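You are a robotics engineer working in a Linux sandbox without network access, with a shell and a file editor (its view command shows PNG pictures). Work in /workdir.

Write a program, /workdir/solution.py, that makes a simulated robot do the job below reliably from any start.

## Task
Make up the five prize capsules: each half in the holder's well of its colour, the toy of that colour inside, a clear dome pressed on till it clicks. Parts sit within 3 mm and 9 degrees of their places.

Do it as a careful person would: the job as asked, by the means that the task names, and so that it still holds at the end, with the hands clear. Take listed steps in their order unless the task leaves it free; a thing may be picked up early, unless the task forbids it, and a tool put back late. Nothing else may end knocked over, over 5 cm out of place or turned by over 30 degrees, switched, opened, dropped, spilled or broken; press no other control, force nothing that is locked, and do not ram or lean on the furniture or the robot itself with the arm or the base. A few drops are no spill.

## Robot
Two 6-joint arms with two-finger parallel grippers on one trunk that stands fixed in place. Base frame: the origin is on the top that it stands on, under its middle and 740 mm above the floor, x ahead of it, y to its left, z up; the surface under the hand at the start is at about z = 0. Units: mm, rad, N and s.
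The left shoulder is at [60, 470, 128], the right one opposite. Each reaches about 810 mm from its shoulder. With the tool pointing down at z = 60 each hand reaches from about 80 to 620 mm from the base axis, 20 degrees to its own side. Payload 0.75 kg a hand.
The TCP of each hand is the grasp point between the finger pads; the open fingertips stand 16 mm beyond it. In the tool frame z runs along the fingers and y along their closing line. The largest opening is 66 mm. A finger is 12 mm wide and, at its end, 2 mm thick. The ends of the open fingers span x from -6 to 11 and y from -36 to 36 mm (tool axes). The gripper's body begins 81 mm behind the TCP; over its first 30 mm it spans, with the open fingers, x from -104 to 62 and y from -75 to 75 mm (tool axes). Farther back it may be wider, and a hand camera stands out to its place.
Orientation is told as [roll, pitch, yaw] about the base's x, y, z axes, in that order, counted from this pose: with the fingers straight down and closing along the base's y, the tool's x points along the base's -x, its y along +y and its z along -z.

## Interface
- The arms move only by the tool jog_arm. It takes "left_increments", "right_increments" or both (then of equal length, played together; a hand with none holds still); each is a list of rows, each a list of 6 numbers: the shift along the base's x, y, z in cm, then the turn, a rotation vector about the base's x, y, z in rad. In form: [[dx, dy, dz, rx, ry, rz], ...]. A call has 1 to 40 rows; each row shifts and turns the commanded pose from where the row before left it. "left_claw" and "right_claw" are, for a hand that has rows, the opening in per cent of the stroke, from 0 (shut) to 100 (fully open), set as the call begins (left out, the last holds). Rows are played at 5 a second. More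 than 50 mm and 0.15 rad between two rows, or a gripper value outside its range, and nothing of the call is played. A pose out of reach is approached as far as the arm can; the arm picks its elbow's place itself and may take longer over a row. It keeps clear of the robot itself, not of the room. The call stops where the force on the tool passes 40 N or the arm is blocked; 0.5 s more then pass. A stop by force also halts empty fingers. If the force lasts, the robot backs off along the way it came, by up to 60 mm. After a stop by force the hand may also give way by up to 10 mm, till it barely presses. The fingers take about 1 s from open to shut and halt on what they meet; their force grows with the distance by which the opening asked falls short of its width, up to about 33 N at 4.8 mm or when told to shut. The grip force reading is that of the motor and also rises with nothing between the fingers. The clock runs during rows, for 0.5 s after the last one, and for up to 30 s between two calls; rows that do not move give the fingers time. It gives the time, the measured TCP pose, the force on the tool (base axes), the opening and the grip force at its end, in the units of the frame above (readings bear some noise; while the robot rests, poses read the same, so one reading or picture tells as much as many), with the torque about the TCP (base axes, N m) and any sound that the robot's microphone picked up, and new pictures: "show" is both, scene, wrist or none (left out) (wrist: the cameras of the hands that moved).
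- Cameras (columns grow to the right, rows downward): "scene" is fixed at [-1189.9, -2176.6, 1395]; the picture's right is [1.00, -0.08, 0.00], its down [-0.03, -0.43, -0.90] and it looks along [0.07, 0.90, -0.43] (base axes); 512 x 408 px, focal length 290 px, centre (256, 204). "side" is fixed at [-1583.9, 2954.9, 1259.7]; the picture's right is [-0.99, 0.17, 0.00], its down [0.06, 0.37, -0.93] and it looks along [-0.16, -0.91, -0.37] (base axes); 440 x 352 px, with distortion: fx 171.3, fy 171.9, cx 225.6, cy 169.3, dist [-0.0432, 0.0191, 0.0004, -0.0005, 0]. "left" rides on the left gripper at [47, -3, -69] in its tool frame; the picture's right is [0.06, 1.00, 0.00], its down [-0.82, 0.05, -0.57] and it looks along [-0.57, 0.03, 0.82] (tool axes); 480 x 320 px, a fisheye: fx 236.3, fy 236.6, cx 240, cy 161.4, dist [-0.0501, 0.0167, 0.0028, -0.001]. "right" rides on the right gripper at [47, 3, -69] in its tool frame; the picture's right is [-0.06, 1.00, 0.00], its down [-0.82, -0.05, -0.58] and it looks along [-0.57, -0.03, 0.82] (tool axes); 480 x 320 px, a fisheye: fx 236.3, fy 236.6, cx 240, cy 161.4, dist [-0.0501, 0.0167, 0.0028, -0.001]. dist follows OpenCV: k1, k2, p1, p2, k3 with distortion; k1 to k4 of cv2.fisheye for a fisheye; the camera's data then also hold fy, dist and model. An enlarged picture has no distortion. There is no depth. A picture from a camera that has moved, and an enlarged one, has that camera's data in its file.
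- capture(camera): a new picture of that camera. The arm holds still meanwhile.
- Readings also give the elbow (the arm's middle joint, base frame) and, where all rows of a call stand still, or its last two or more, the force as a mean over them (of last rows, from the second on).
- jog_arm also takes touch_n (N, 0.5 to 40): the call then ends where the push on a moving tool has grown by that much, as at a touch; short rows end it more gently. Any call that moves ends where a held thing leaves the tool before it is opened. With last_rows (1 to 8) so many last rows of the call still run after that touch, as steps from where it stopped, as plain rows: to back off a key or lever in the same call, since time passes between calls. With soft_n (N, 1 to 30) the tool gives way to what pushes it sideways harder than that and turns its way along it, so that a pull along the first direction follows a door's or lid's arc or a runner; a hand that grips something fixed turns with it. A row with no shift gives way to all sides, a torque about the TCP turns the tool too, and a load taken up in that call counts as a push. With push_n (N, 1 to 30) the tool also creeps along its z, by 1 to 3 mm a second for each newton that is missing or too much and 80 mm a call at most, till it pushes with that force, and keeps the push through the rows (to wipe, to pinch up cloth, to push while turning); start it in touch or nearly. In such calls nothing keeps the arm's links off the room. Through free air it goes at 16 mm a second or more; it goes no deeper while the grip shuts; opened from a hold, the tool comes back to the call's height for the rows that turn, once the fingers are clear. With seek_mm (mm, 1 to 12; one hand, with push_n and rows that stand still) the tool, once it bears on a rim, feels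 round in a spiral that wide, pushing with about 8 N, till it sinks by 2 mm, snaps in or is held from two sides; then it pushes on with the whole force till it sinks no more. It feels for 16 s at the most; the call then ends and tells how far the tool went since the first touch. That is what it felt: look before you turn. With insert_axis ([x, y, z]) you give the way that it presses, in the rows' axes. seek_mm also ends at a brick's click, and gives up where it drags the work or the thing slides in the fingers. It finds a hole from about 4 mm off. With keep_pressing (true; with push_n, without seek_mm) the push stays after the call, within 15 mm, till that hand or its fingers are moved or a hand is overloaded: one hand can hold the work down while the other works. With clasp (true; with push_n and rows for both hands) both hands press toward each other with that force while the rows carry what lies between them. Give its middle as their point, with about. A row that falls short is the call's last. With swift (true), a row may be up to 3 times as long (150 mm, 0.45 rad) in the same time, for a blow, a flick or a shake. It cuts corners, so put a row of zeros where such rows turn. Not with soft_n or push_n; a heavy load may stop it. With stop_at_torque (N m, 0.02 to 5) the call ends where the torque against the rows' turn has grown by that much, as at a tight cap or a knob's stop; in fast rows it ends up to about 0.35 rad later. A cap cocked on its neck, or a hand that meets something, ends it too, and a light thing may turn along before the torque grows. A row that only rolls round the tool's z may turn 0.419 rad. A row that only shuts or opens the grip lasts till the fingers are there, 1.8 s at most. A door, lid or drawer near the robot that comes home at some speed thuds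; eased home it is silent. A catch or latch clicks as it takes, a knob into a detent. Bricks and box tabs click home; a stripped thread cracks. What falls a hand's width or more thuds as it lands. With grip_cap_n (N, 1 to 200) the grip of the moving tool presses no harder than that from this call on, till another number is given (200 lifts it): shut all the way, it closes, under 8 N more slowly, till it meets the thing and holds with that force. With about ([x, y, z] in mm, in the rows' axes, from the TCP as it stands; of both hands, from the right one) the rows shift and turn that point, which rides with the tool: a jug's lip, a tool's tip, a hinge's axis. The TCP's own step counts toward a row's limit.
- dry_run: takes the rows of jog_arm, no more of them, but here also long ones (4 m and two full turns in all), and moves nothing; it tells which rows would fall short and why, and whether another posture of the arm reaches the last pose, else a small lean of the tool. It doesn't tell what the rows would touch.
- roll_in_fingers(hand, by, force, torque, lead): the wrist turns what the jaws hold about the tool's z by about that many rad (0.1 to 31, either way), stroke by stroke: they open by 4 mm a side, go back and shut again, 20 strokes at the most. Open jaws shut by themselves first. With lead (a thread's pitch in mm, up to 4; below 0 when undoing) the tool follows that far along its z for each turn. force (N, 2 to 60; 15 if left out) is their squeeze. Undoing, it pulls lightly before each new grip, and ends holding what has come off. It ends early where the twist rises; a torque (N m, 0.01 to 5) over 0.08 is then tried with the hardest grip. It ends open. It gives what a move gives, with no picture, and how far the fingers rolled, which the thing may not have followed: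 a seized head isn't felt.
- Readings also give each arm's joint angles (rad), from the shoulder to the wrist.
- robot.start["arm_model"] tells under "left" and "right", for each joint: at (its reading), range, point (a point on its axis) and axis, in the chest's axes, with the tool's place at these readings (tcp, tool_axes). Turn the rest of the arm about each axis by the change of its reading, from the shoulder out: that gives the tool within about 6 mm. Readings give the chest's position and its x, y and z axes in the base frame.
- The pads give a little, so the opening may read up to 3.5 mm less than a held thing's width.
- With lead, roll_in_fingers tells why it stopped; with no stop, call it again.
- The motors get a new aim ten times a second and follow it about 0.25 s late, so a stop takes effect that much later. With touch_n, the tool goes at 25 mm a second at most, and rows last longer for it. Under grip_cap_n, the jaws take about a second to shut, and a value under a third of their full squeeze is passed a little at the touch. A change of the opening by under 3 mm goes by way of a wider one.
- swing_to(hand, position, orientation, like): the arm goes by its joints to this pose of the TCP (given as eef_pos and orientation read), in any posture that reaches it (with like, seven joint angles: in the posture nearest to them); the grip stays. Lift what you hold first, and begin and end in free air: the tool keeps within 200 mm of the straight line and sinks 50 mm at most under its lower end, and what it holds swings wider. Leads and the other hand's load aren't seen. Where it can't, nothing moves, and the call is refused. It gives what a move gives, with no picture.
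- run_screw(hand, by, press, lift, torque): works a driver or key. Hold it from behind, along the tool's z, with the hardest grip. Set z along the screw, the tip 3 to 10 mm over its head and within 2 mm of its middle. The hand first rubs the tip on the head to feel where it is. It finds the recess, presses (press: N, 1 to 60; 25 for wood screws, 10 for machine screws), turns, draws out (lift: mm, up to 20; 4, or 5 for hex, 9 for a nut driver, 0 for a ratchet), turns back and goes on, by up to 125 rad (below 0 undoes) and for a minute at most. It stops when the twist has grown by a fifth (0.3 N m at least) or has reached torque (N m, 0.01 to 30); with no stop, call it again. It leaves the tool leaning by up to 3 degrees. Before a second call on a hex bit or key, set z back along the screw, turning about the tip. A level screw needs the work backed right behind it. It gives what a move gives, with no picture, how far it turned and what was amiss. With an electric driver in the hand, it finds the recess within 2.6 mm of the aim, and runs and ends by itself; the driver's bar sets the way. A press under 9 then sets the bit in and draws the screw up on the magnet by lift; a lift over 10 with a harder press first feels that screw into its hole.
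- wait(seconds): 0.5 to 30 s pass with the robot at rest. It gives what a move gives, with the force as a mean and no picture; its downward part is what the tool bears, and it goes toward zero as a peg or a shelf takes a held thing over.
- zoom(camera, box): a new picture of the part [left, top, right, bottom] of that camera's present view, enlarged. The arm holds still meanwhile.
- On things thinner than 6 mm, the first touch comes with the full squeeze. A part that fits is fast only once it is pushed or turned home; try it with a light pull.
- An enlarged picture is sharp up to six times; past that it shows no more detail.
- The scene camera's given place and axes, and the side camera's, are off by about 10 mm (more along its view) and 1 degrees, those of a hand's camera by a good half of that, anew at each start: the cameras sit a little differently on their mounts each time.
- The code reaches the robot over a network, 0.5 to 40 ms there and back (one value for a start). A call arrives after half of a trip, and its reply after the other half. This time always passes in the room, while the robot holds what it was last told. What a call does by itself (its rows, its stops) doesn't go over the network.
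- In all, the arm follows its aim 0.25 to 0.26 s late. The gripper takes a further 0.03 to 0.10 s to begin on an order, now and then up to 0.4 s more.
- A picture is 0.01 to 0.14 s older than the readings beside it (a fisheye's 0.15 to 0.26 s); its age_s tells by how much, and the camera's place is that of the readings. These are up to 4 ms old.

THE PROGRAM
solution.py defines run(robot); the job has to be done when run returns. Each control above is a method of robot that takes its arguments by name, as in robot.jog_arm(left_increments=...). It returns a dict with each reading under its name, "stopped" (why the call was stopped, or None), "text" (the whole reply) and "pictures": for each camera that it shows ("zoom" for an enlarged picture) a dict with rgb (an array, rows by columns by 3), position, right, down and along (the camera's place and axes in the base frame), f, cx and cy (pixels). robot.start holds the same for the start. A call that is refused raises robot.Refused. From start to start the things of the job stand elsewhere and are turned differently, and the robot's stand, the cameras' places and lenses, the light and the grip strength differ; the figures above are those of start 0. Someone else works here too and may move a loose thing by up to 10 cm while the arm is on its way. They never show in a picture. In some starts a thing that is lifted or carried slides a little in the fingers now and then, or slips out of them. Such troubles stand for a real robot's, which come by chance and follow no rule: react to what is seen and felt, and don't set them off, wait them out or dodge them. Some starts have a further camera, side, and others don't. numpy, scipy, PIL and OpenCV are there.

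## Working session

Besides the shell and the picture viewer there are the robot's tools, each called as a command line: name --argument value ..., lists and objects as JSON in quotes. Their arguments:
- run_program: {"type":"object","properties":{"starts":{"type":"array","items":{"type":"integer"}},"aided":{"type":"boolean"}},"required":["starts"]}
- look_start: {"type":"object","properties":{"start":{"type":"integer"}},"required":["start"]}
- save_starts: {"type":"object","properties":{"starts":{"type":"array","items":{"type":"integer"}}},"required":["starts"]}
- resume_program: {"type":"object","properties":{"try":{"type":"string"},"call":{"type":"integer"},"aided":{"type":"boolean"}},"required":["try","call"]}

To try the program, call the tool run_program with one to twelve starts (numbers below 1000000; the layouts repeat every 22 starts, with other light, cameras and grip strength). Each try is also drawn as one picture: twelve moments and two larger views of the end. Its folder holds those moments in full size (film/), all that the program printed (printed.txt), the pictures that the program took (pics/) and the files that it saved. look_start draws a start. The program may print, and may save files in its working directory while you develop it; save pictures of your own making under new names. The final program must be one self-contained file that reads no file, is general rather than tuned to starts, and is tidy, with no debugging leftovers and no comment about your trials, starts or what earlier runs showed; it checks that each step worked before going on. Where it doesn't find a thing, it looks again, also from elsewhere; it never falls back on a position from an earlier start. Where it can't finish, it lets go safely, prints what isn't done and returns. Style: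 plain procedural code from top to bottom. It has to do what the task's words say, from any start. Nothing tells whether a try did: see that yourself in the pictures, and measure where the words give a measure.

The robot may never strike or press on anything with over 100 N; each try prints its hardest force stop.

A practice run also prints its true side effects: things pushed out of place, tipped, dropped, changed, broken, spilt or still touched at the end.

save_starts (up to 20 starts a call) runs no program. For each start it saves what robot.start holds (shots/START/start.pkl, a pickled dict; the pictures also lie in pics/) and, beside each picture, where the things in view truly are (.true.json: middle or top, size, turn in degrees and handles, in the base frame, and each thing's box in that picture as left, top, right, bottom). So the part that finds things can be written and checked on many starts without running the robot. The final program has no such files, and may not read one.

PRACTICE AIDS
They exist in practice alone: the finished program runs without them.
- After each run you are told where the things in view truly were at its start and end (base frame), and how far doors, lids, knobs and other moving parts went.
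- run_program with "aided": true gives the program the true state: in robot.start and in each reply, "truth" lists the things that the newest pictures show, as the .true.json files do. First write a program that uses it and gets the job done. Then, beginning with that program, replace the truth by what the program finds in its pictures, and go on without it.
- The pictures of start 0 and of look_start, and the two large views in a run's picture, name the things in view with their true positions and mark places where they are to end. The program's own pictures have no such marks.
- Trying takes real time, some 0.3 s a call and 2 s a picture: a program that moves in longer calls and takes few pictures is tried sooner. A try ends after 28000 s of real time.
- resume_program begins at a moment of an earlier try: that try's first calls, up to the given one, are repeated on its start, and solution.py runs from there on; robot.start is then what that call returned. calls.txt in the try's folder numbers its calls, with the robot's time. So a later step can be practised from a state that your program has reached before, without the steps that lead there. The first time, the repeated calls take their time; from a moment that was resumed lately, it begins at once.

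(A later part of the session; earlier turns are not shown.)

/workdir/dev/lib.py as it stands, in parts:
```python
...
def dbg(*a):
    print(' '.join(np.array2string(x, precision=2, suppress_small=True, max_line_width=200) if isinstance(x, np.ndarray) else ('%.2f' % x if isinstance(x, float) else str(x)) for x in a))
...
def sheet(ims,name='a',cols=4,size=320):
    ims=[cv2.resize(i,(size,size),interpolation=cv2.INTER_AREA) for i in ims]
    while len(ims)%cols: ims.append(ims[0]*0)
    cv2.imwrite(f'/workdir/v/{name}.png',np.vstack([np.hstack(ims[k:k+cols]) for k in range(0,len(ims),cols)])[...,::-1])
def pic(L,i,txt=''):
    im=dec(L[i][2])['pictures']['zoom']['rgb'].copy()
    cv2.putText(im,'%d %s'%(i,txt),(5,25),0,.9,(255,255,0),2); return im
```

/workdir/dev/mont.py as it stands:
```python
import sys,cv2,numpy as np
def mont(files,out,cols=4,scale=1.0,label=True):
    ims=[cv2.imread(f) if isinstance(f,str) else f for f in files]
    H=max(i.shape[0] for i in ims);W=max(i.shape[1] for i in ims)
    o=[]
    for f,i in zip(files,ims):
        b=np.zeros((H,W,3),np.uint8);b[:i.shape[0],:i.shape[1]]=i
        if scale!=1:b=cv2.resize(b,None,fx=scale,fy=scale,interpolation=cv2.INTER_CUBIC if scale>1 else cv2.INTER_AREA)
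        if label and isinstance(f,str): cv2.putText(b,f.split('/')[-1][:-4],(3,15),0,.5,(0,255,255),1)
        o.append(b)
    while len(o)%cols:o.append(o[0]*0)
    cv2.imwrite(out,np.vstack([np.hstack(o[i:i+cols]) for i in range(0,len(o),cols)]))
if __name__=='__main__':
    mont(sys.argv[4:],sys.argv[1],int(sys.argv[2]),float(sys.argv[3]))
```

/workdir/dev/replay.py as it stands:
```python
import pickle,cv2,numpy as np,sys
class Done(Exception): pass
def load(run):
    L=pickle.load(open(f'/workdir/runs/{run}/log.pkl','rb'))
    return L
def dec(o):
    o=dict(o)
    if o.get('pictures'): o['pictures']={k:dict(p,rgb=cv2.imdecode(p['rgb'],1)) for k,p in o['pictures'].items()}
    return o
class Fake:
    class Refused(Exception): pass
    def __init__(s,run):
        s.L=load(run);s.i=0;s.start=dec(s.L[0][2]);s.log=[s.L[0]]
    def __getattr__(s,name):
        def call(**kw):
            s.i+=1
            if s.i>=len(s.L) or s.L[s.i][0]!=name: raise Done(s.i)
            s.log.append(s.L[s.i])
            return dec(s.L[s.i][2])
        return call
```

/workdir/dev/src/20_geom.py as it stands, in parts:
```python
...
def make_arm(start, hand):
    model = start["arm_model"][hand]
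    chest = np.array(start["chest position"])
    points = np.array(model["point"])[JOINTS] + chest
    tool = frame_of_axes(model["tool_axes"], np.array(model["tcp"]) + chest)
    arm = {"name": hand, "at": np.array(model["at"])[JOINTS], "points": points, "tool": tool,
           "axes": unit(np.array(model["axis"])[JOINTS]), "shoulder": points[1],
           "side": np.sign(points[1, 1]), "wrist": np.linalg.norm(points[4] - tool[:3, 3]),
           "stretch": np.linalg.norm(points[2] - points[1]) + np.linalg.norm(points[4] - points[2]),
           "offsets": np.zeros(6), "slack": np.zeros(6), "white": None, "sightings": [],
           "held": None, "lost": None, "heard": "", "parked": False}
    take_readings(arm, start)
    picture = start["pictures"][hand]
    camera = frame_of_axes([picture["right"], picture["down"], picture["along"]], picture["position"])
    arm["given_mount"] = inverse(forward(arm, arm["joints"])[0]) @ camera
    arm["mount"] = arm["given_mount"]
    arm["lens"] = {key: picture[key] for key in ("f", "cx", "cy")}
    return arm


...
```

```bash
cd /workdir/dev; grep -h real ../runs/016_start*/dbg.txt; python3 t22.py 016_start5 016_start6 016_start8 016_start9 016_start10 016_start11 016_start12 | sed 's/tipz/z/; s/_start//; s/toy //'
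```

```text
[589] real 944.85 cpu 42.20
[819] real 1495.52 cpu 85.67
[696] real 1187.40 cpu 54.66
[771] real 1319.10 cpu 55.07
[607] real 1017.17 cpu 43.34
[57] real 167.78 cpu 5.45
[625] real 1049.58 cpu 43.26
[569] real 1028.36 cpu 44.66
5 207 right car z 9.22 9.01 gap 31.10 31.10 lean 0 dyaw -62 F -0.30
5 229 right car z 8.98 8.87 gap 13.40 13.40 lean 0 dyaw 1 F 1.00
5 267 left duck z 12.59 14.88 gap 13.40 13.40 lean 20 dyaw 9 F 1.20
5 290 right duck z 12.07 11.85 gap 12.60 12.30 lean 0 dyaw -3 F -0.20
5 322 right frog z 5.79 3.89 gap 19.90 19.60 lean 32 dyaw -12 F 2.20
5 343 right frog z 5.97 6.07 gap 17.90 0.00 lean 0 dyaw -9 F 2.10
5 359 right frog z 3.04 3.02 gap 20.20 0.00 lean 0 dyaw -15 F 0.40
5 375 right frog z 5.47 4.29 gap 19.30 0.00 lean 0 dyaw 12 F 0.80
5 391 right frog z 4.74 4.33 gap 21.30 21.30 lean 0 dyaw -71 F -0.90
5 428 left die z 11.76 11.56 gap 18.20 18.20 lean 0 dyaw -89 F 2.30
5 483 left die z 11.43 11.12 gap 18.20 18.20 lean 1 dyaw 88 F 1.50
5 523 left die z 13.85 11.97 gap 18.20 18.20 lean 0 dyaw -89 F 2.70
5 577 right pig z 10.82 8.44 gap 15.10 15.10 lean 0 dyaw 15 F 0.30
5 601 left pig z 8.26 8.37 gap 15.10 15.10 lean 0 dyaw 8 F 0.50
6 229 left pig z 9.82 8.80 gap 14.90 14.90 lean 0 dyaw 4 F 1.20
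6 253 right pig z 8.59 8.99 gap 14.60 13.60 lean 1 dyaw -27 F 0.50
6 288 left die z 8.03 7.53 gap 18.30 18.30 lean 0 dyaw 88 F 0.20
6 323 right frog z 3.11 3.12 gap 21.10 21.10 lean 4 dyaw -8 F -5.80
6 358 right duck z 10.06 10.65 gap 15.50 15.50 lean 0 dyaw -11 F 0.90
6 382 left duck z 11.61 11.05 gap 13.90 13.90 lean 4 dyaw 6 F -1.10
6 413 right car z 9.76 8.56 gap 15.20 15.20 lean 32 dyaw -2 F 0.00
6 438 left car z 9.66 8.14 gap 13.90 13.90 lean 0 dyaw 3 F 2.10
8 240 right pig z 10.33 10.02 gap 14.30 14.30 lean 20 dyaw -4 F 0.40
8 263 right pig z 9.87 9.76 gap 14.70 14.70 lean 3 dyaw -4 F 1.40
8 292 left die z 12.76 12.53 gap 18.30 18.30 lean 0 dyaw 88 F 2.40
8 325 left frog z 4.19 4.67 gap 19.60 0.00 lean 1 dyaw 14 F 1.60
8 343 left frog z 4.48 4.17 gap 19.60 17.60 lean 0 dyaw -21 F 4.10
8 373 left duck z 10.78 9.08 gap 15.40 15.60 lean 0 dyaw -40 F 2.10
8 408 right car z 9.82 9.50 gap 13.60 13.60 lean 1 dyaw 3 F -1.00
8 432 left car z 11.07 11.63 gap 28.80 4.40 lean 5 dyaw 67 F 5.60
8 452 left car z 8.85 8.85 gap 30.80 30.80 lean 4 dyaw 66 F 1.00
8 475 left car z 9.08 4.83 gap 15.20 15.20 lean 1 dyaw -1 F -1.60
9 210 right car z 10.79 10.58 gap 28.20 28.20 lean 0 dyaw 89 F 2.30
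9 234 left car z 10.48 10.54 gap 13.30 13.30 lean 0 dyaw 1 F 4.80
9 266 right duck z 10.68 10.26 gap 14.90 14.90 lean 0 dyaw -4 F -1.00
9 295 right frog z 5.22 8.39 gap 18.00 0.00 lean 1 dyaw 12 F 3.00
9 310 right frog z 4.77 2.47 gap 20.50 20.50 lean 0 dyaw 15 F -0.30
9 339 left die z 11.05 10.55 gap 18.30 18.30 lean 0 dyaw -89 F 0.20
9 361 left die z 12.91 12.31 gap 18.30 18.30 lean 0 dyaw 1 F 3.10
9 385 right die z 11.86 12.03 gap 18.30 18.30 lean 0 dyaw -0 F -0.50
start10 203 left pig z 42.27 42.27 gap 0.00 46.20 lean 2 dyaw -35 F 0.50
start10 218 left pig z 38.57 38.46 gap 0.00 45.60 lean 3 dyaw -32 F 0.60
start10 233 left pig z 35.48 34.88 gap 0.00 46.40 lean 6 dyaw -29 F 0.10
start10 249 left pig z 44.79 44.01 gap 0.00 46.20 lean 7 dyaw -26 F -0.10
start10 265 left pig z 50.67 50.58 gap 0.00 45.80 lean 9 dyaw -24 F -0.70
start10 280 left pig z 44.33 44.02 gap 0.00 46.40 lean 9 dyaw -22 F -0.10
start10 296 left pig z 50.71 50.70 gap 0.00 46.20 lean 11 dyaw -20 F -0.30
start10 308 left die z 11.28 10.87 gap 18.10 18.10 lean 0 dyaw -89 F -0.50
start10 340 right frog z 5.72 5.00 gap 20.40 20.40 lean 0 dyaw 10 F 0.30
start10 381 right duck z 12.19 11.25 gap 14.50 14.50 lean 0 dyaw -10 F 3.20
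start10 408 left car z 11.17 9.67 gap 14.10 14.10 lean 0 dyaw -0 F -0.80
start10 431 right car z 11.96 18.18 gap 0.00 45.60 lean 6 dyaw -66 F 7.30
start10 445 right car z 7.41 8.02 gap 30.70 30.70 lean 8 dyaw -57 F 0.90
start10 465 right car z 7.94 2.62 gap 15.10 15.10 lean 4 dyaw 2 F -1.10
start11 252 left car z 9.29 8.38 gap 14.30 14.30 lean 0 dyaw -1 F 2.20
start11 280 left duck z 13.07 14.16 gap 12.00 12.00 lean 4 dyaw -14 F 2.30
start11 310 left frog z 3.69 3.78 gap 20.80 20.80 lean 8 dyaw 8 F 1.50
start11 398 right pig z 7.66 6.46 gap 15.10 15.10 lean 0 dyaw 4 F 2.60
start12 320 left car z 11.23 10.91 gap 13.00 13.00 lean 0 dyaw 4 F -1.00
start12 358 right duck z 12.37 12.16 gap 13.30 13.30 lean 0 dyaw 3 F 1.10
start12 381 left duck z 10.80 10.61 gap 13.90 13.90 lean 0 dyaw -6 F -0.30
start12 409 right frog z 4.82 4.81 gap 19.40 0.00 lean 4 dyaw -13 F 3.30
start12 426 right frog z 4.81 4.80 gap 19.70 0.00 lean 4 dyaw -12 F 3.90
start12 452 right frog z 4.01 3.91 gap 21.50 0.00 lean 4 dyaw -29 F 4.10
start12 466 right frog z 5.02 3.82 gap 20.30 4.90 lean 4 dyaw -19 F 1.80
start12 482 right frog z 4.28 3.88 gap 20.60 0.00 lean 5 dyaw -15 F 1.40
start12 498 right frog z 4.98 4.46 gap 20.00 0.00 lean 5 dyaw -18 F 3.00
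start12 516 left die z 11.44 11.24 gap 18.00 18.00 lean 0 dyaw 87 F 1.70
start12 558 right pig z 8.42 8.11 gap 15.10 15.10 lean 0 dyaw 1 F 3.30
```

View /workdir/v/a.png

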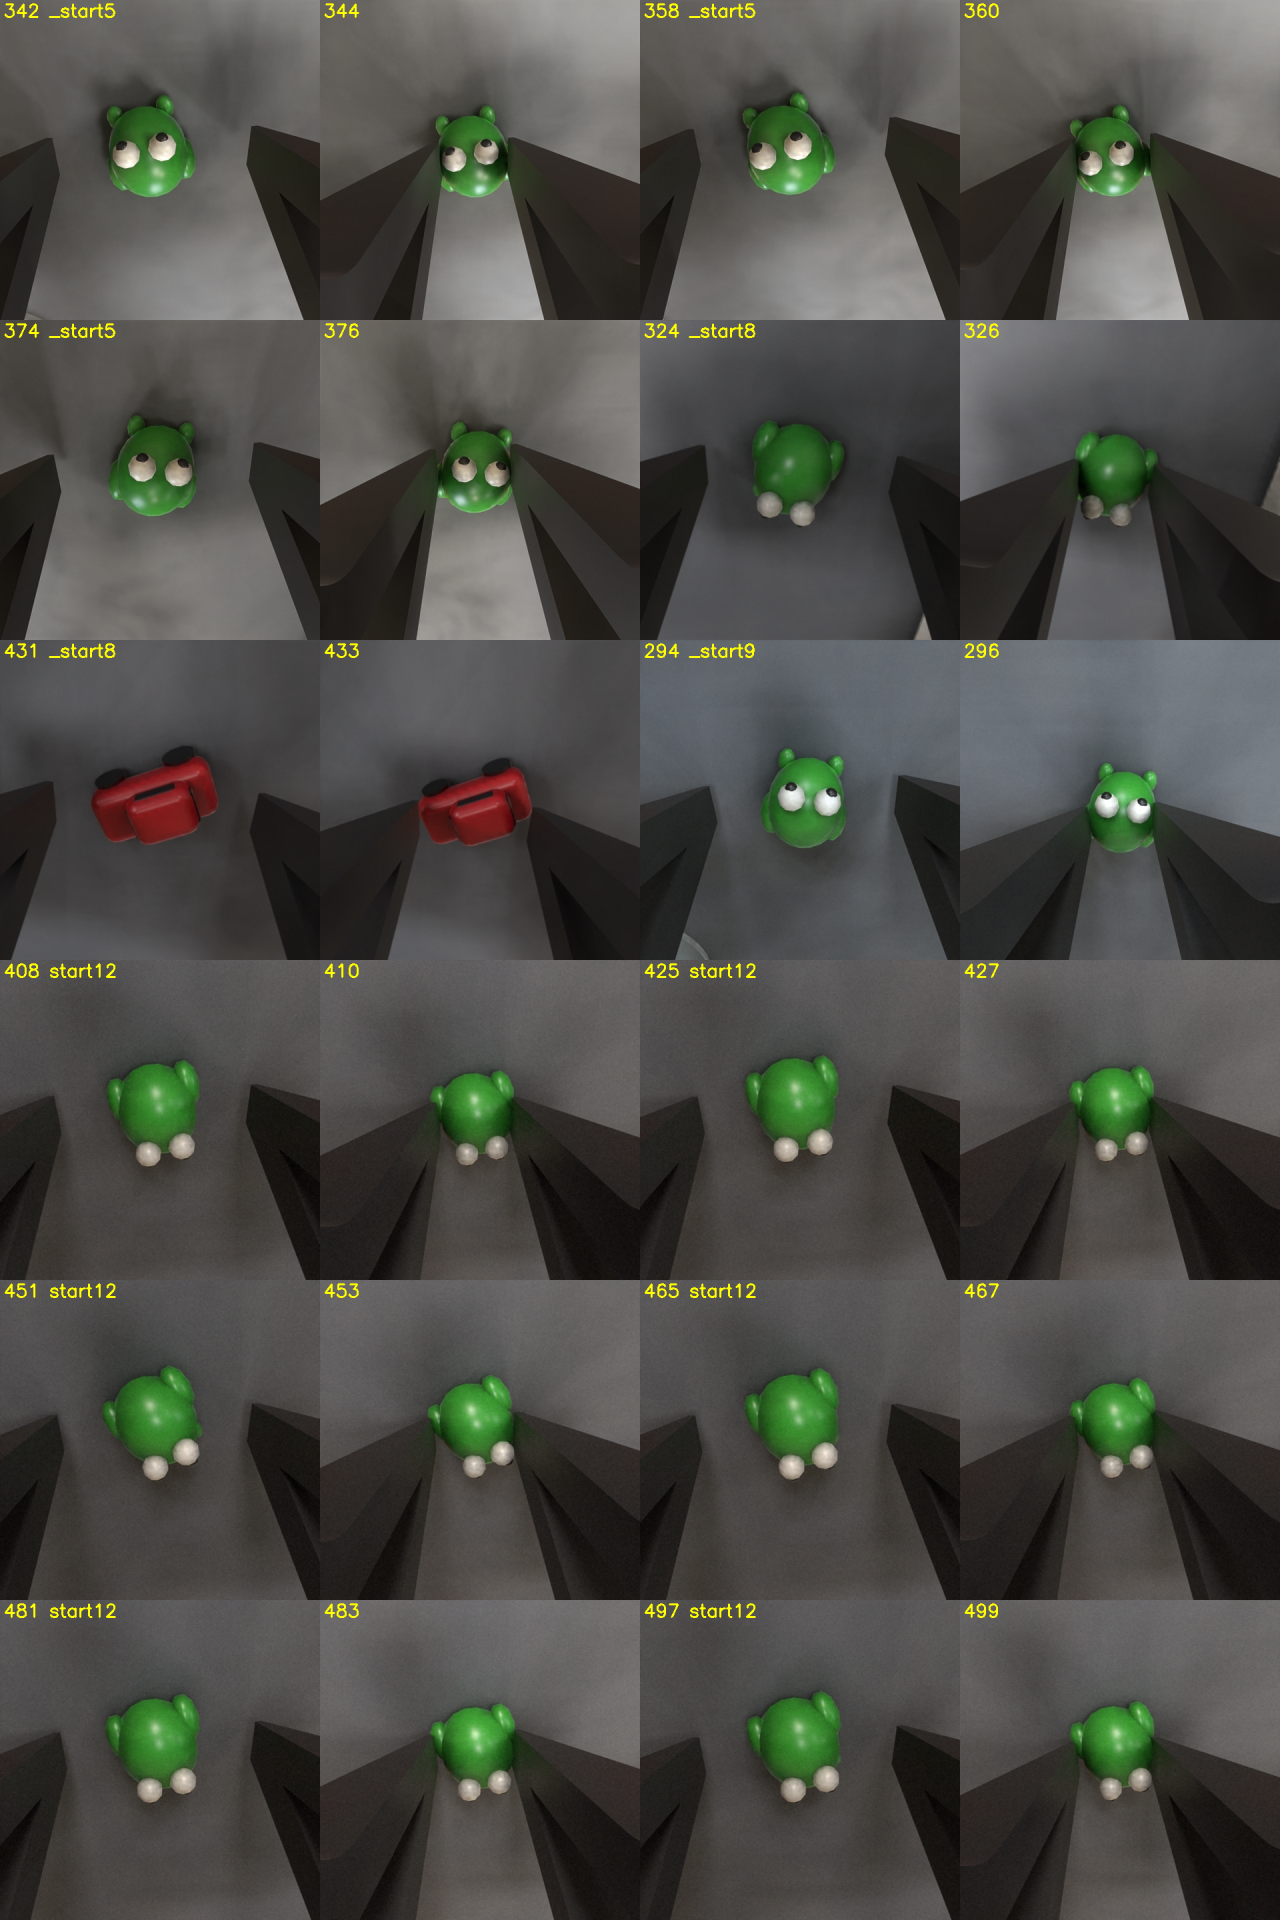

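```bash
cd /workdir/dev; f(){ awk -v a=$2 -v b=$3 '{n=substr($1,2)+0; if($1 ~ /^\[[0-9]+\]$/ && n>=a && n<=b) print}' ../runs/$1/dbg.txt | cut -c1-${4:-190}; }; declare -f f > fn.sh; echo == 10; head -2 ../runs/016_start10/dbg.txt | cut -c1-700; f 016_start10 188 222; echo == 9;  head -2 ../runs/016_start9/dbg.txt | cut -c1-700; f 016_start9 400 425
```

```text
== 10
[64] set_up -> P[135.,-17.2,0.]tilt0.0 ([0.2,-0.1,0.,0.3,-1.6,-0.3] [0.9,-0.,-0.1,-2.5,-0.9,-1.1]) ([45.2,-1.4,-68.8] [46.4,3.9,-76.9]) ([91.5,93.5,90.5] [104.5,103.5,98.5]) (8 8)  
 ((half blue [260.,212.]) (toy blue [255.,358.]) (toy pink [351.,191.]) (dome 0.04 [150.,558.]) (dome 0.06 [192.,510.]) (dome 0.11 [345.,366.]) (half pink [441.,179.]) (half green [388.,251.]) (dome 0.10 [390.,-84.]) (dome 0.11 [489.,-54.]) (toy yellow [380.,-285.]) (toy green [266.,-105.]) (dome 0.12 [291.,-18.]) (dome 0.11 [366.,90.]) (half yellow [73.,-284.]) (toy red [80.,247.]) (dome 0.04 [678.,-285.]) (half red [357.,-357.]))
[188] fit_round -> 0.55 P[143.5,-148.5,11.6]tilt0.9 d [-0.4,0.,-1.2]
[188] is_seated -> True [143.9,-148.5,12.8] ((half [141.,-147.,28.] 136.00 0))
[188] fit_part -> True
[188] fit_part ========= toy pink t=0
[188] plan_grip -> [352.5,192.4,0.] left lean 0.00 twist 1.00 True 1.16
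[193] measure_part -> True [352.4,191.1,0.] (( pig [349.,194.,10.] 170.00 0))
[193] plan_grip -> [352.4,191.1,0.] left lean 0.00 twist -2.28 True 2.23
[200] settle -> [-16.2,-7.4,-32.9] spare 179
[202] measure_part -> True [351.8,191.4,0.] (( pig [349.,194.,10.] 170.00 0))
[205] fit_part TROUBLE the fingers missed it
[205] fit_part ========= toy pink t=276
[205] plan_grip -> [351.8,191.4,0.] left lean 0.00 twist -2.34 True 4.15
[208] measure_part -> True [351.9,191.3,0.] (( pig [349.,194.,10.] 170.00 0))
[208] plan_grip -> [351.9,191.3,0.] left lean 0.00 twist -2.34 True 3.36
[215] settle -> [-19.,-14.3,-31.1] spare 180
[217] measure_part -> True [351.9,191.2,0.] (( pig [349.,194.,10.] 170.00 0))
[220] fit_part TROUBLE the fingers missed it
[220] fit_part ========= toy pink t=291
[220] plan_grip -> [351.9,191.2,0.] left lean 0.00 twist -2.28 True 2.83
== 9
[64] set_up -> P[280.1,-65.6,0.]tilt0.0 ([-0.7,-0.1,-0.,1.1,1.4,-3.9] [-1.1,-0.1,-0.1,2.9,0.8,1.9]) ([51.3,2.,-77.1] [38.9,2.6,-61.4]) ([108.5,108.5,106.5] [112.5,117.5,123.5]) (8 8)  
 ((toy blue [269.,183.]) (dome 0.05 [75.,591.]) (dome 0.05 [114.,597.]) (dome 0.04 [183.,462.]) (dome 0.10 [369.,351.]) (half green [408.,207.]) (dome 0.12 [492.,216.]) (half blue [379.,0.]) (toy green [392.,-90.]) (dome 0.11 [465.,-147.]) (dome 0.04 [195.,54.]) (half pink [135.,63.]) (half red [107.,-82.]) (toy pink [43.,-100.]) (dome 0.04 [60.,69.]) (half yellow [453.,-412.]) (toy red [339.,-332.]) (toy yellow [298.,-278.]) (dome 0.11 [441.,-225.]) (dome 0.11 [606.,-252.]) (dome 0.04 [99.,126.]) (dome 0.05 [78.,-129.]))
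[400] ends_of_held_toy -> [13.,35.5]
[400] measure_held -> True P[5.6,0.,28.]tilt0.3
[401] fit_round -> 0.59 P[279.6,-131.4,12.]tilt0.0 d [-1.2,0.2,0.]
[401] see_seat -> [-1.2,0.2,0.]
[408] settle -> [0.5,0.9,2.4] spare 160
[408] lower_to -> [-0.4,-1.1,-2.4]
[409] press_down -> 7.00 P[279.3,-131.4,25.4]tilt0.3 [279.6,-131.4,26.5]
[409] settle -> [0.3,-0.1,-0.9] spare 167
[414] fit_round -> 0.56 P[280.2,-131.2,11.6]tilt0.9 d [0.6,0.2,-0.4]
[414] is_seated -> True [279.6,-131.4,16.] ((half [281.,-133.,28.] 33.00 0) ( die [281.,-131.,26.] 22.00 0))
[414] fit_part -> True
[414] fit_part ========= toy pink t=0
[414] plan_grip -> [42.9,-99.9,0.] right lean 0.56 twist 0.80 False 14.27
[419] measure_part -> False [42.9,-99.9,0.] ()
[419] look_round [42.9,-99.9,0.]
[422] fit_part TROUBLE it is not where it was seen
[422] fit_part ========= toy pink t=0
[422] plan_grip -> [43.,-101.1,0.] right lean 0.42 twist 0.40 False 23.31
[425] measure_part -> False [43.,-101.1,0.] (( pig [44.,-103.,10.] -106.00 0))
[425] look_round [43.,-101.1,0.]
```

```bash
cd /workdir/dev; . ./fn.sh 2>/dev/null; f(){ awk -v a=$2 -v b=$3 '{n=substr($1,2)+0; if($1 ~ /^\[[0-9]+\]$/ && n>=a && n<=b) print}' ../runs/$1/dbg.txt | cut -c1-${4:-190}; }; echo == 11; head -1 ../runs/016_start11/dbg.txt | cut -c1-300; f 016_start11 328 350; echo ...; f 016_start11 385 425; grep -n "dome pink" ../runs/016_start11/dbg.txt | head -3
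```

```text
== 11
[64] set_up -> P[162.3,64.7,0.]tilt0.0 ([1.1,0.2,-0.2,-1.5,-0.7,1.6] [-0.4,-0.4,-0.5,1.6,0.7,3.3]) ([49.6,0.7,-76.3] [43.7,6.8,-66.3]) ([99.5,103.5,106.5] [82.5,88.5,93.5]) (8 7)  
[330] fit_round -> 0.54 P[163.3,65.1,11.8]tilt0.0 d [0.,-0.8,0.4]
[330] is_seated -> True [163.3,65.9,15.4] ((half [164.,64.,28.] -159.00 0) (frog [163.,65.,25.] -85.00 0))
[330] fit_part -> True
[330] fit_part ========= toy blue t=0
[330] plan_grip -> [516.8,-39.5,0.] right lean 0.35 twist 0.00 False 11.16
[335] measure_part -> True [522.7,-32.5,0.] (( die [520.,-38.,10.] 147.00 0))
[335] plan_grip -> [522.7,-32.5,0.] right lean 0.42 twist 0.24 False 11.58
[339] settle -> [-0.1,0.2,-0.3] spare 32
[341] measure_part -> True [527.9,-28.3,0.] (( die [520.,-38.,10.] 147.00 0))
[342] fit_part TROUBLE it is not between the fingers
[342] fit_part ========= toy blue t=472
[342] plan_grip -> [527.9,-28.3,0.] right lean 0.49 twist 0.24 False 12.04
[345] measure_part -> False [527.9,-28.3,0.] (( die [520.,-38.,10.] 147.00 0))
[345] look_round [527.9,-28.3,0.]
[347] fit_part TROUBLE it is not where it was seen
[347] fit_part ========= toy blue t=0
[347] plan_grip -> [523.3,-32.4,0.] right lean 0.42 twist 0.00 False 11.37
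[350] measure_part -> True [523.4,-32.6,0.] (( die [520.,-38.,10.] 147.00 0))
[350] plan_grip -> [523.4,-32.6,0.] right lean 0.42 twist 0.24 False 12.05
...
[385] settle -> [-0.6,0.5,-0.6] spare 32
[387] measure_part -> True [527.2,-28.6,0.] (( die [520.,-38.,10.] 147.00 0))
[388] fit_part TROUBLE it is not between the fingers
[388] fit_part ========= toy pink t=518
[388] plan_grip -> [426.1,-192.9,0.] right lean 0.00 twist 0.00 True 0.00
[391] measure_part -> True [426.4,-189.2,0.] (( pig [427.,-193.,10.] -154.00 0))
[391] plan_grip -> [426.4,-189.2,0.] right lean 0.00 twist -0.12 True 0.07
[395] settle -> [0.1,0.7,2.2] spare 119
[397] measure_part -> True [430.7,-189.8,0.] (( pig [427.,-193.,10.] -154.00 0))
[399] ends_of_held_toy -> [-10.2,17.5]
[400] grip_part -> right True {kind=toy colour=pink hold=P[2.2,0.,22.5]tilt0.2 gap=15.10 missed=0 ends=[-10.2,17.5]}
[403] ends_of_held_toy -> [-9.8,17.5]
[403] measure_held -> True P[2.1,0.,22.5]tilt0.2
[404] fit_round -> 0.47 P[192.,-61.8,13.2]tilt0.0 d [1.2,2.4,1.2]
[404] see_seat -> [1.2,2.4,1.2]
[408] settle -> [0.6,0.5,-0.9] spare 140
[408] lower_to -> [-0.6,-0.5,0.9]
[409] press_down -> 7.00 P[189.,-62.7,28.]tilt0.7 [192.,-61.8,29.8]
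[410] settle -> [-0.1,-0.8,0.] spare 146
[415] fit_round -> 0.57 P[192.,-62.9,12.2]tilt0.5 d [0.,-1.1,-1.]
[415] is_seated -> True [192.,-61.8,17.2] ((half [193.,-64.,28.] -75.00 0) ( pig [193.,-63.,26.] -115.00 0))
[415] fit_part -> True
[415] fit_part ========= dome red t=0
[415] plan_grip -> [453.,357.,0.] left lean 0.00 twist 0.00 True 0.00
[420] fit_round -> 0.51 P[450.6,354.4,-0.2]tilt0.0 d [-2.4,0.4,-0.2]
[420] measure_part -> True [450.6,354.4,-0.] ((dome [448.,357.,13.] -45.00 0))
[420] plan_grip -> [450.6,354.4,-0.] left lean 0.00 twist 0.00 True 0.00
[423] settle -> [0.4,-0.3,0.4] spare 173
[425] fit_round -> 0.58 P[450.6,354.4,0.4]tilt0.0 d [0.,0.,0.4]
[425] measure_part -> True [450.6,354.4,0.] ((dome [448.,357.,13.] -45.00 0))
335:[517] fit_part ========= dome pink t=0
400:[581] fit_part ========= dome pink t=768
443:[619] fit_part ========= dome pink t=820
```

```bash
cd /workdir/dev; cat > dl <<'E'
#!/bin/bash
awk -v a=$2 -v b=$3 '{n=substr($1,2)+0; if($1 ~ /^\[[0-9]+\]$/ && n>=a && n<=b) print}' /workdir/runs/$1/dbg.txt | cut -c1-${4:-170}
E
chmod +x dl; ./dl 016_start11 517 581; cat > t26.py <<'E'
exec(open('lib.py').read())
L=load('016_start10')
for i in (194,195,196,197,200): print(i,L[i][2]['text'][:420].replace('\n',' '),L[i][2]['left_joint angles'],'\n')
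m=L[0][2]['arm_model']['left']; print(m['range'])
ims=[]
L=load('016_start9'); ims+=[pic(L,i,'s9') for i in (418,419,421,425)]
L=load('016_start11'); ims+=[pic(L,i,'s11') for i in (335,341,345,350)]
ims+=[pic(L,i,'s11') for i in range(530,560) if L[i][0]=='zoom'][:8]
sheet(ims)
E
python3 t26.py
```

```text
[517] fit_round -> 0.52 P[162.9,65.,38.2]tilt3.3 d [-0.8,-0.3,1.6]
[517] is_seated -> True [163.7,65.3,36.6] ((half [163.,65.,28.] -161.00 0) (frog [163.,66.,25.] -87.00 0) (dome [163.,65.,51.] 29.00 0))
[517] fit_part -> True
[517] fit_part ========= dome pink t=0
[517] plan_grip -> [483.,-276.,0.] right lean 0.00 twist 0.00 True 0.00
[522] fit_round -> 0.47 P[484.8,-271.,1.8]tilt0.0 d [-1.2,-1.,1.8]
[522] measure_part -> True [484.8,-271.,0.] ((dome [482.,-274.,13.] 90.00 0))
[522] plan_grip -> [484.8,-271.,0.] right lean 0.00 twist 0.00 True 0.00
[527] settle -> [0.,-0.,-0.3] spare 113
[529] fit_round -> 0.39 P[486.,-272.2,2.4]tilt0.0 d [1.2,-1.2,2.4]
[529] measure_part -> True [486.,-272.2,0.] ((dome [482.,-274.,13.] 90.00 0))
[531] grip_part -> right True {kind=dome colour=None hold=P[3.3,0.,21.2]tilt0.3 gap=48.10 missed=0}
[534] fit_round -> 0.37 P[263.3,-61.6,86.8]tilt2.3 d [-0.6,-0.7,1.6]
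[534] fit_round -> 0.54 P[263.5,-62.8,90.5]tilt2.9 d [-0.4,-1.9,5.4]
[534] measure_held -> True P[5.1,-0.1,15.8]tilt1.8
[535] fit_round -> 0.61 P[191.4,-61.4,12.8]tilt0.0 d [0.6,2.8,0.8]
[535] see_seat -> [0.6,2.8,0.8]
[539] settle -> [-0.2,-0.9,0.1] spare 132
[539] lower_to -> [0.2,0.9,-0.1]
[540]    ! stopped in row 9 (right hand): the force on the tool changed by as much as was asked; the commanded pose now lies on the row's lin | heard None
[540] press_down -> 8.00 P[192.9,-58.8,39.8]tilt1.3 [191.4,-61.4,18.8]
[541]    ! stopped in row 5 (right hand): the force on the tool changed by as much as was asked; the commanded pose now lies on the row's lin | heard None
[541] press_down -> 13.00 P[193.5,-59.7,38.9]tilt1.1 [191.4,-61.4,6.3]
[544] fit_round -> 0.35 P[154.3,0.,79.8]tilt3.5 d [-0.9,0.7,0.2]
[544] fit_round -> 0.48 P[154.9,-1.9,83.]tilt11.0 d [-0.3,-1.3,3.4]
[544] measure_held -> True P[6.5,-0.2,12.4]tilt9.6
[545] fit_round -> 0.59 P[191.6,-66.2,11.6]tilt0.0 d [0.8,-2.,-0.4]
[545] see_seat -> [0.8,-2.,-0.4]
[551] settle -> [0.,0.1,2.2] spare 177
[551] lower_to -> [-0.,-0.1,-2.2]
[552]    ! stopped in row 3 (right hand): the force on the tool changed by as much as was asked; the commanded pose now lies on the row's lin | heard None
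[552] press_down -> 8.00 P[192.9,-65.8,42.1]tilt0.7 [191.6,-66.2,17.6]
[553]    ! stopped in row 6 (right hand): the force on the tool changed by as much as was asked; the commanded pose now lies on the row's lin | heard None
[553] press_down -> 13.00 P[193.9,-64.1,41.6]tilt1.2 [191.6,-66.2,5.1]
[556] fit_round -> 0.56 P[264.3,-64.1,78.4]tilt3.5 d [0.1,0.2,0.2]
[556] fit_round -> 0.56 P[264.3,-64.1,78.4]tilt3.5 d [0.1,0.2,0.2]
[556] measure_held -> True P[6.3,-0.2,12.3]tilt6.5
[557] fit_round -> 0.38 P[198.8,-68.6,12.4]tilt0.0 d [8.,-4.4,0.4]
[557] see_seat -> None
[559] fit_round -> 0.54 P[164.2,-19.8,76.2]tilt0.4 d [0.,0.1,0.]
[559] fit_round -> 0.54 P[164.2,-19.8,76.2]tilt0.4 d [0.,0.1,0.]
[559] measure_held -> True P[6.2,-0.2,12.3]tilt6.1
[560] fit_round -> 0.33 P[184.2,-64.2,14.]tilt0.0 d [-6.6,0.,2.]
[560] see_seat -> None
[560] find_holder_again
[564] fit_round -> 0.50 P[215.4,-24.,73.4]tilt1.8 d [-0.1,0.,0.]
[564] fit_round -> 0.50 P[215.4,-24.,73.4]tilt1.8 d [-0.1,0.,0.]
[564] measure_held -> True P[6.2,-0.1,12.3]tilt6.0
[565] fit_round -> 0.26 P[192.4,-63.2,12.8]tilt0.0 d [1.2,0.2,0.8]
[565] see_seat -> None
[567] fit_round -> 0.51 P[242.4,-63.3,79.5]tilt1.0 d [0.,0.1,0.]
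[567] fit_round -> 0.51 P[242.4,-63.3,79.5]tilt1.0 d [0.,0.1,0.]
[567] measure_held -> True P[6.1,-0.1,12.3]tilt5.6
[568] fit_round -> 0.43 P[195.4,-66.6,14.8]tilt0.0 d [4.2,-3.2,2.8]
[568] see_seat -> None
[568] find_holder_again
[572] fit_round -> 0.53 P[191.3,-16.6,73.4]tilt1.8 d [0.1,-0.,0.]
[572] fit_round -> 0.53 P[191.3,-16.6,73.4]tilt1.8 d [0.1,-0.,0.]
[572] measure_held -> True P[6.1,-0.2,12.3]tilt6.5
[573] fit_round -> 0.28 P[190.3,-62.5,10.]tilt0.0 d [-1.,1.4,-2.]
[573] see_seat -> None
[573] fit_part TROUBLE it could not be lined up with its well
[573] put_down
[576] fit_round -> 0.59 P[316.2,-1.4,14.]tilt0.6 d [0.1,0.1,-0.2]
[576] fit_round -> 0.59 P[316.2,-1.4,14.]tilt0.6 d [0.1,0.1,-0.2]
[576] measure_held -> True P[6.,-0.2,12.5]tilt6.1
[578]    ! stopped in row 3 (right hand): the force on the tool changed by as much as was asked; the commanded pose now lies on the row's lin | heard None
[578] press_down -> 7.00 P[315.1,-1.4,6.4]tilt0.4 [315.,0.,0.]
[581] fit_part ========= dome pink t=768
[581] plan_grip -> [585.,-270.,0.] right lean 0.07 twist -0.20 True 1.10
194 time: 263.4 left_eef_pos: [362.5, 200.6, 61.7] left_orientation: [-0.012, -0.064, 2.309] left_wrist_force: [1.9, -1.9, -0.3] left_moment: [0.02, -0.03, 0.0] left_finger_gap: 46.2 left_grip_force: 0.0 left_joint angles: [0.737, 0.314, 0.0, 1.719, -0.021, 1.171, 3.054] left_elbow: [170.9, 370.0, 395.0] left hand out of reach, approached as far as the arm can: row 20 (row 20: joint 6 at its end (1 is at the shoulder); s [0.737, 0.314, 0.0, 1.719, -0.021, 1.171, 3.054] 

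195 time: 264.2 left_eef_pos: [362.3, 201.2, 61.1] left_orientation: [-0.009, -0.066, 2.321] left_wrist_force: [3.9, -3.2, 0.1] left_moment: [0.1, 0.07, -0.02] left_finger_gap: 46.2 left_grip_force: 0.1 left_joint angles: [0.733, 0.314, 0.0, 1.721, -0.016, 1.171, 3.061] left_elbow: [170.9, 370.0, 395.0] left hand out of reach, approached as far as the arm can: row 1 (row 1: joint 6 at its end (1 is at the shoulder); shor [0.733, 0.314, 0.0, 1.721, -0.016, 1.171, 3.061] 

196 time: 264.9 left_eef_pos: [362.4, 202.3, 60.3] left_orientation: [-0.007, -0.066, 2.327] left_wrist_force: [3.1, -4.0, 0.1] left_moment: [0.12, 0.05, -0.03] left_finger_gap: 46.2 left_grip_force: 0.1 left_joint angles: [0.731, 0.314, 0.0, 1.724, -0.012, 1.168, 3.061] left_elbow: [170.9, 370.0, 395.0] left hand out of reach, approached as far as the arm can: row 1 (row 1: joint 6 at its end (1 is at the shoulder); sho [0.731, 0.314, 0.0, 1.724, -0.012, 1.168, 3.061] 

197 time: 265.6 left_eef_pos: [363.5, 203.0, 60.0] left_orientation: [-0.003, -0.065, 2.332] left_wrist_force: [2.4, -3.1, 0.0] left_moment: [0.13, 0.07, 0.0] left_finger_gap: 46.2 left_grip_force: 0.2 left_joint angles: [0.726, 0.314, 0.0, 1.726, -0.009, 1.166, 3.061] left_elbow: [172.0, 371.0, 395.0] left hand out of reach, approached as far as the arm can: row 1 (row 1: joint 6 at its end (1 is at the shoulder); short [0.726, 0.314, 0.0, 1.726, -0.009, 1.166, 3.061] 

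200 time: 267.9 left_eef_pos: [364.7, 205.2, 58.5] left_orientation: [0.016, -0.061, 2.355] left_wrist_force: [2.2, -2.3, 0.7] left_moment: [0.08, 0.09, -0.05] left_finger_gap: 46.2 left_grip_force: 0.0 left_joint angles: [0.709, 0.314, 0.0, 1.733, 0.012, 1.157, 3.058] left_elbow: [173.0, 372.8, 395.0] left hand out of reach, approached as far as the arm can: row 1 (row 1: joint 6 at its end (1 is at the shoulder); short [0.709, 0.314, 0.0, 1.733, 0.012, 1.157, 3.058] 

[[-3.05433, 3.05433], [-1.81514, 1.22173], [0.0, 0.0], [0.03491, 3.10669], [-3.05433, 3.05433], [-1.8326, 2.19911], [-3.05433, 3.05433]]Traceback (most recent call last):
  File "/workdir/dev/t26.py", line 6, in <module>
    L=load('016_start9'); ims+=[pic(L,i,'s9') for i in (418,419,421,425)]
                                ~~~^^^^^^^^^^
  File "<string>", line 29, in pic
KeyError: 'zoom'
```

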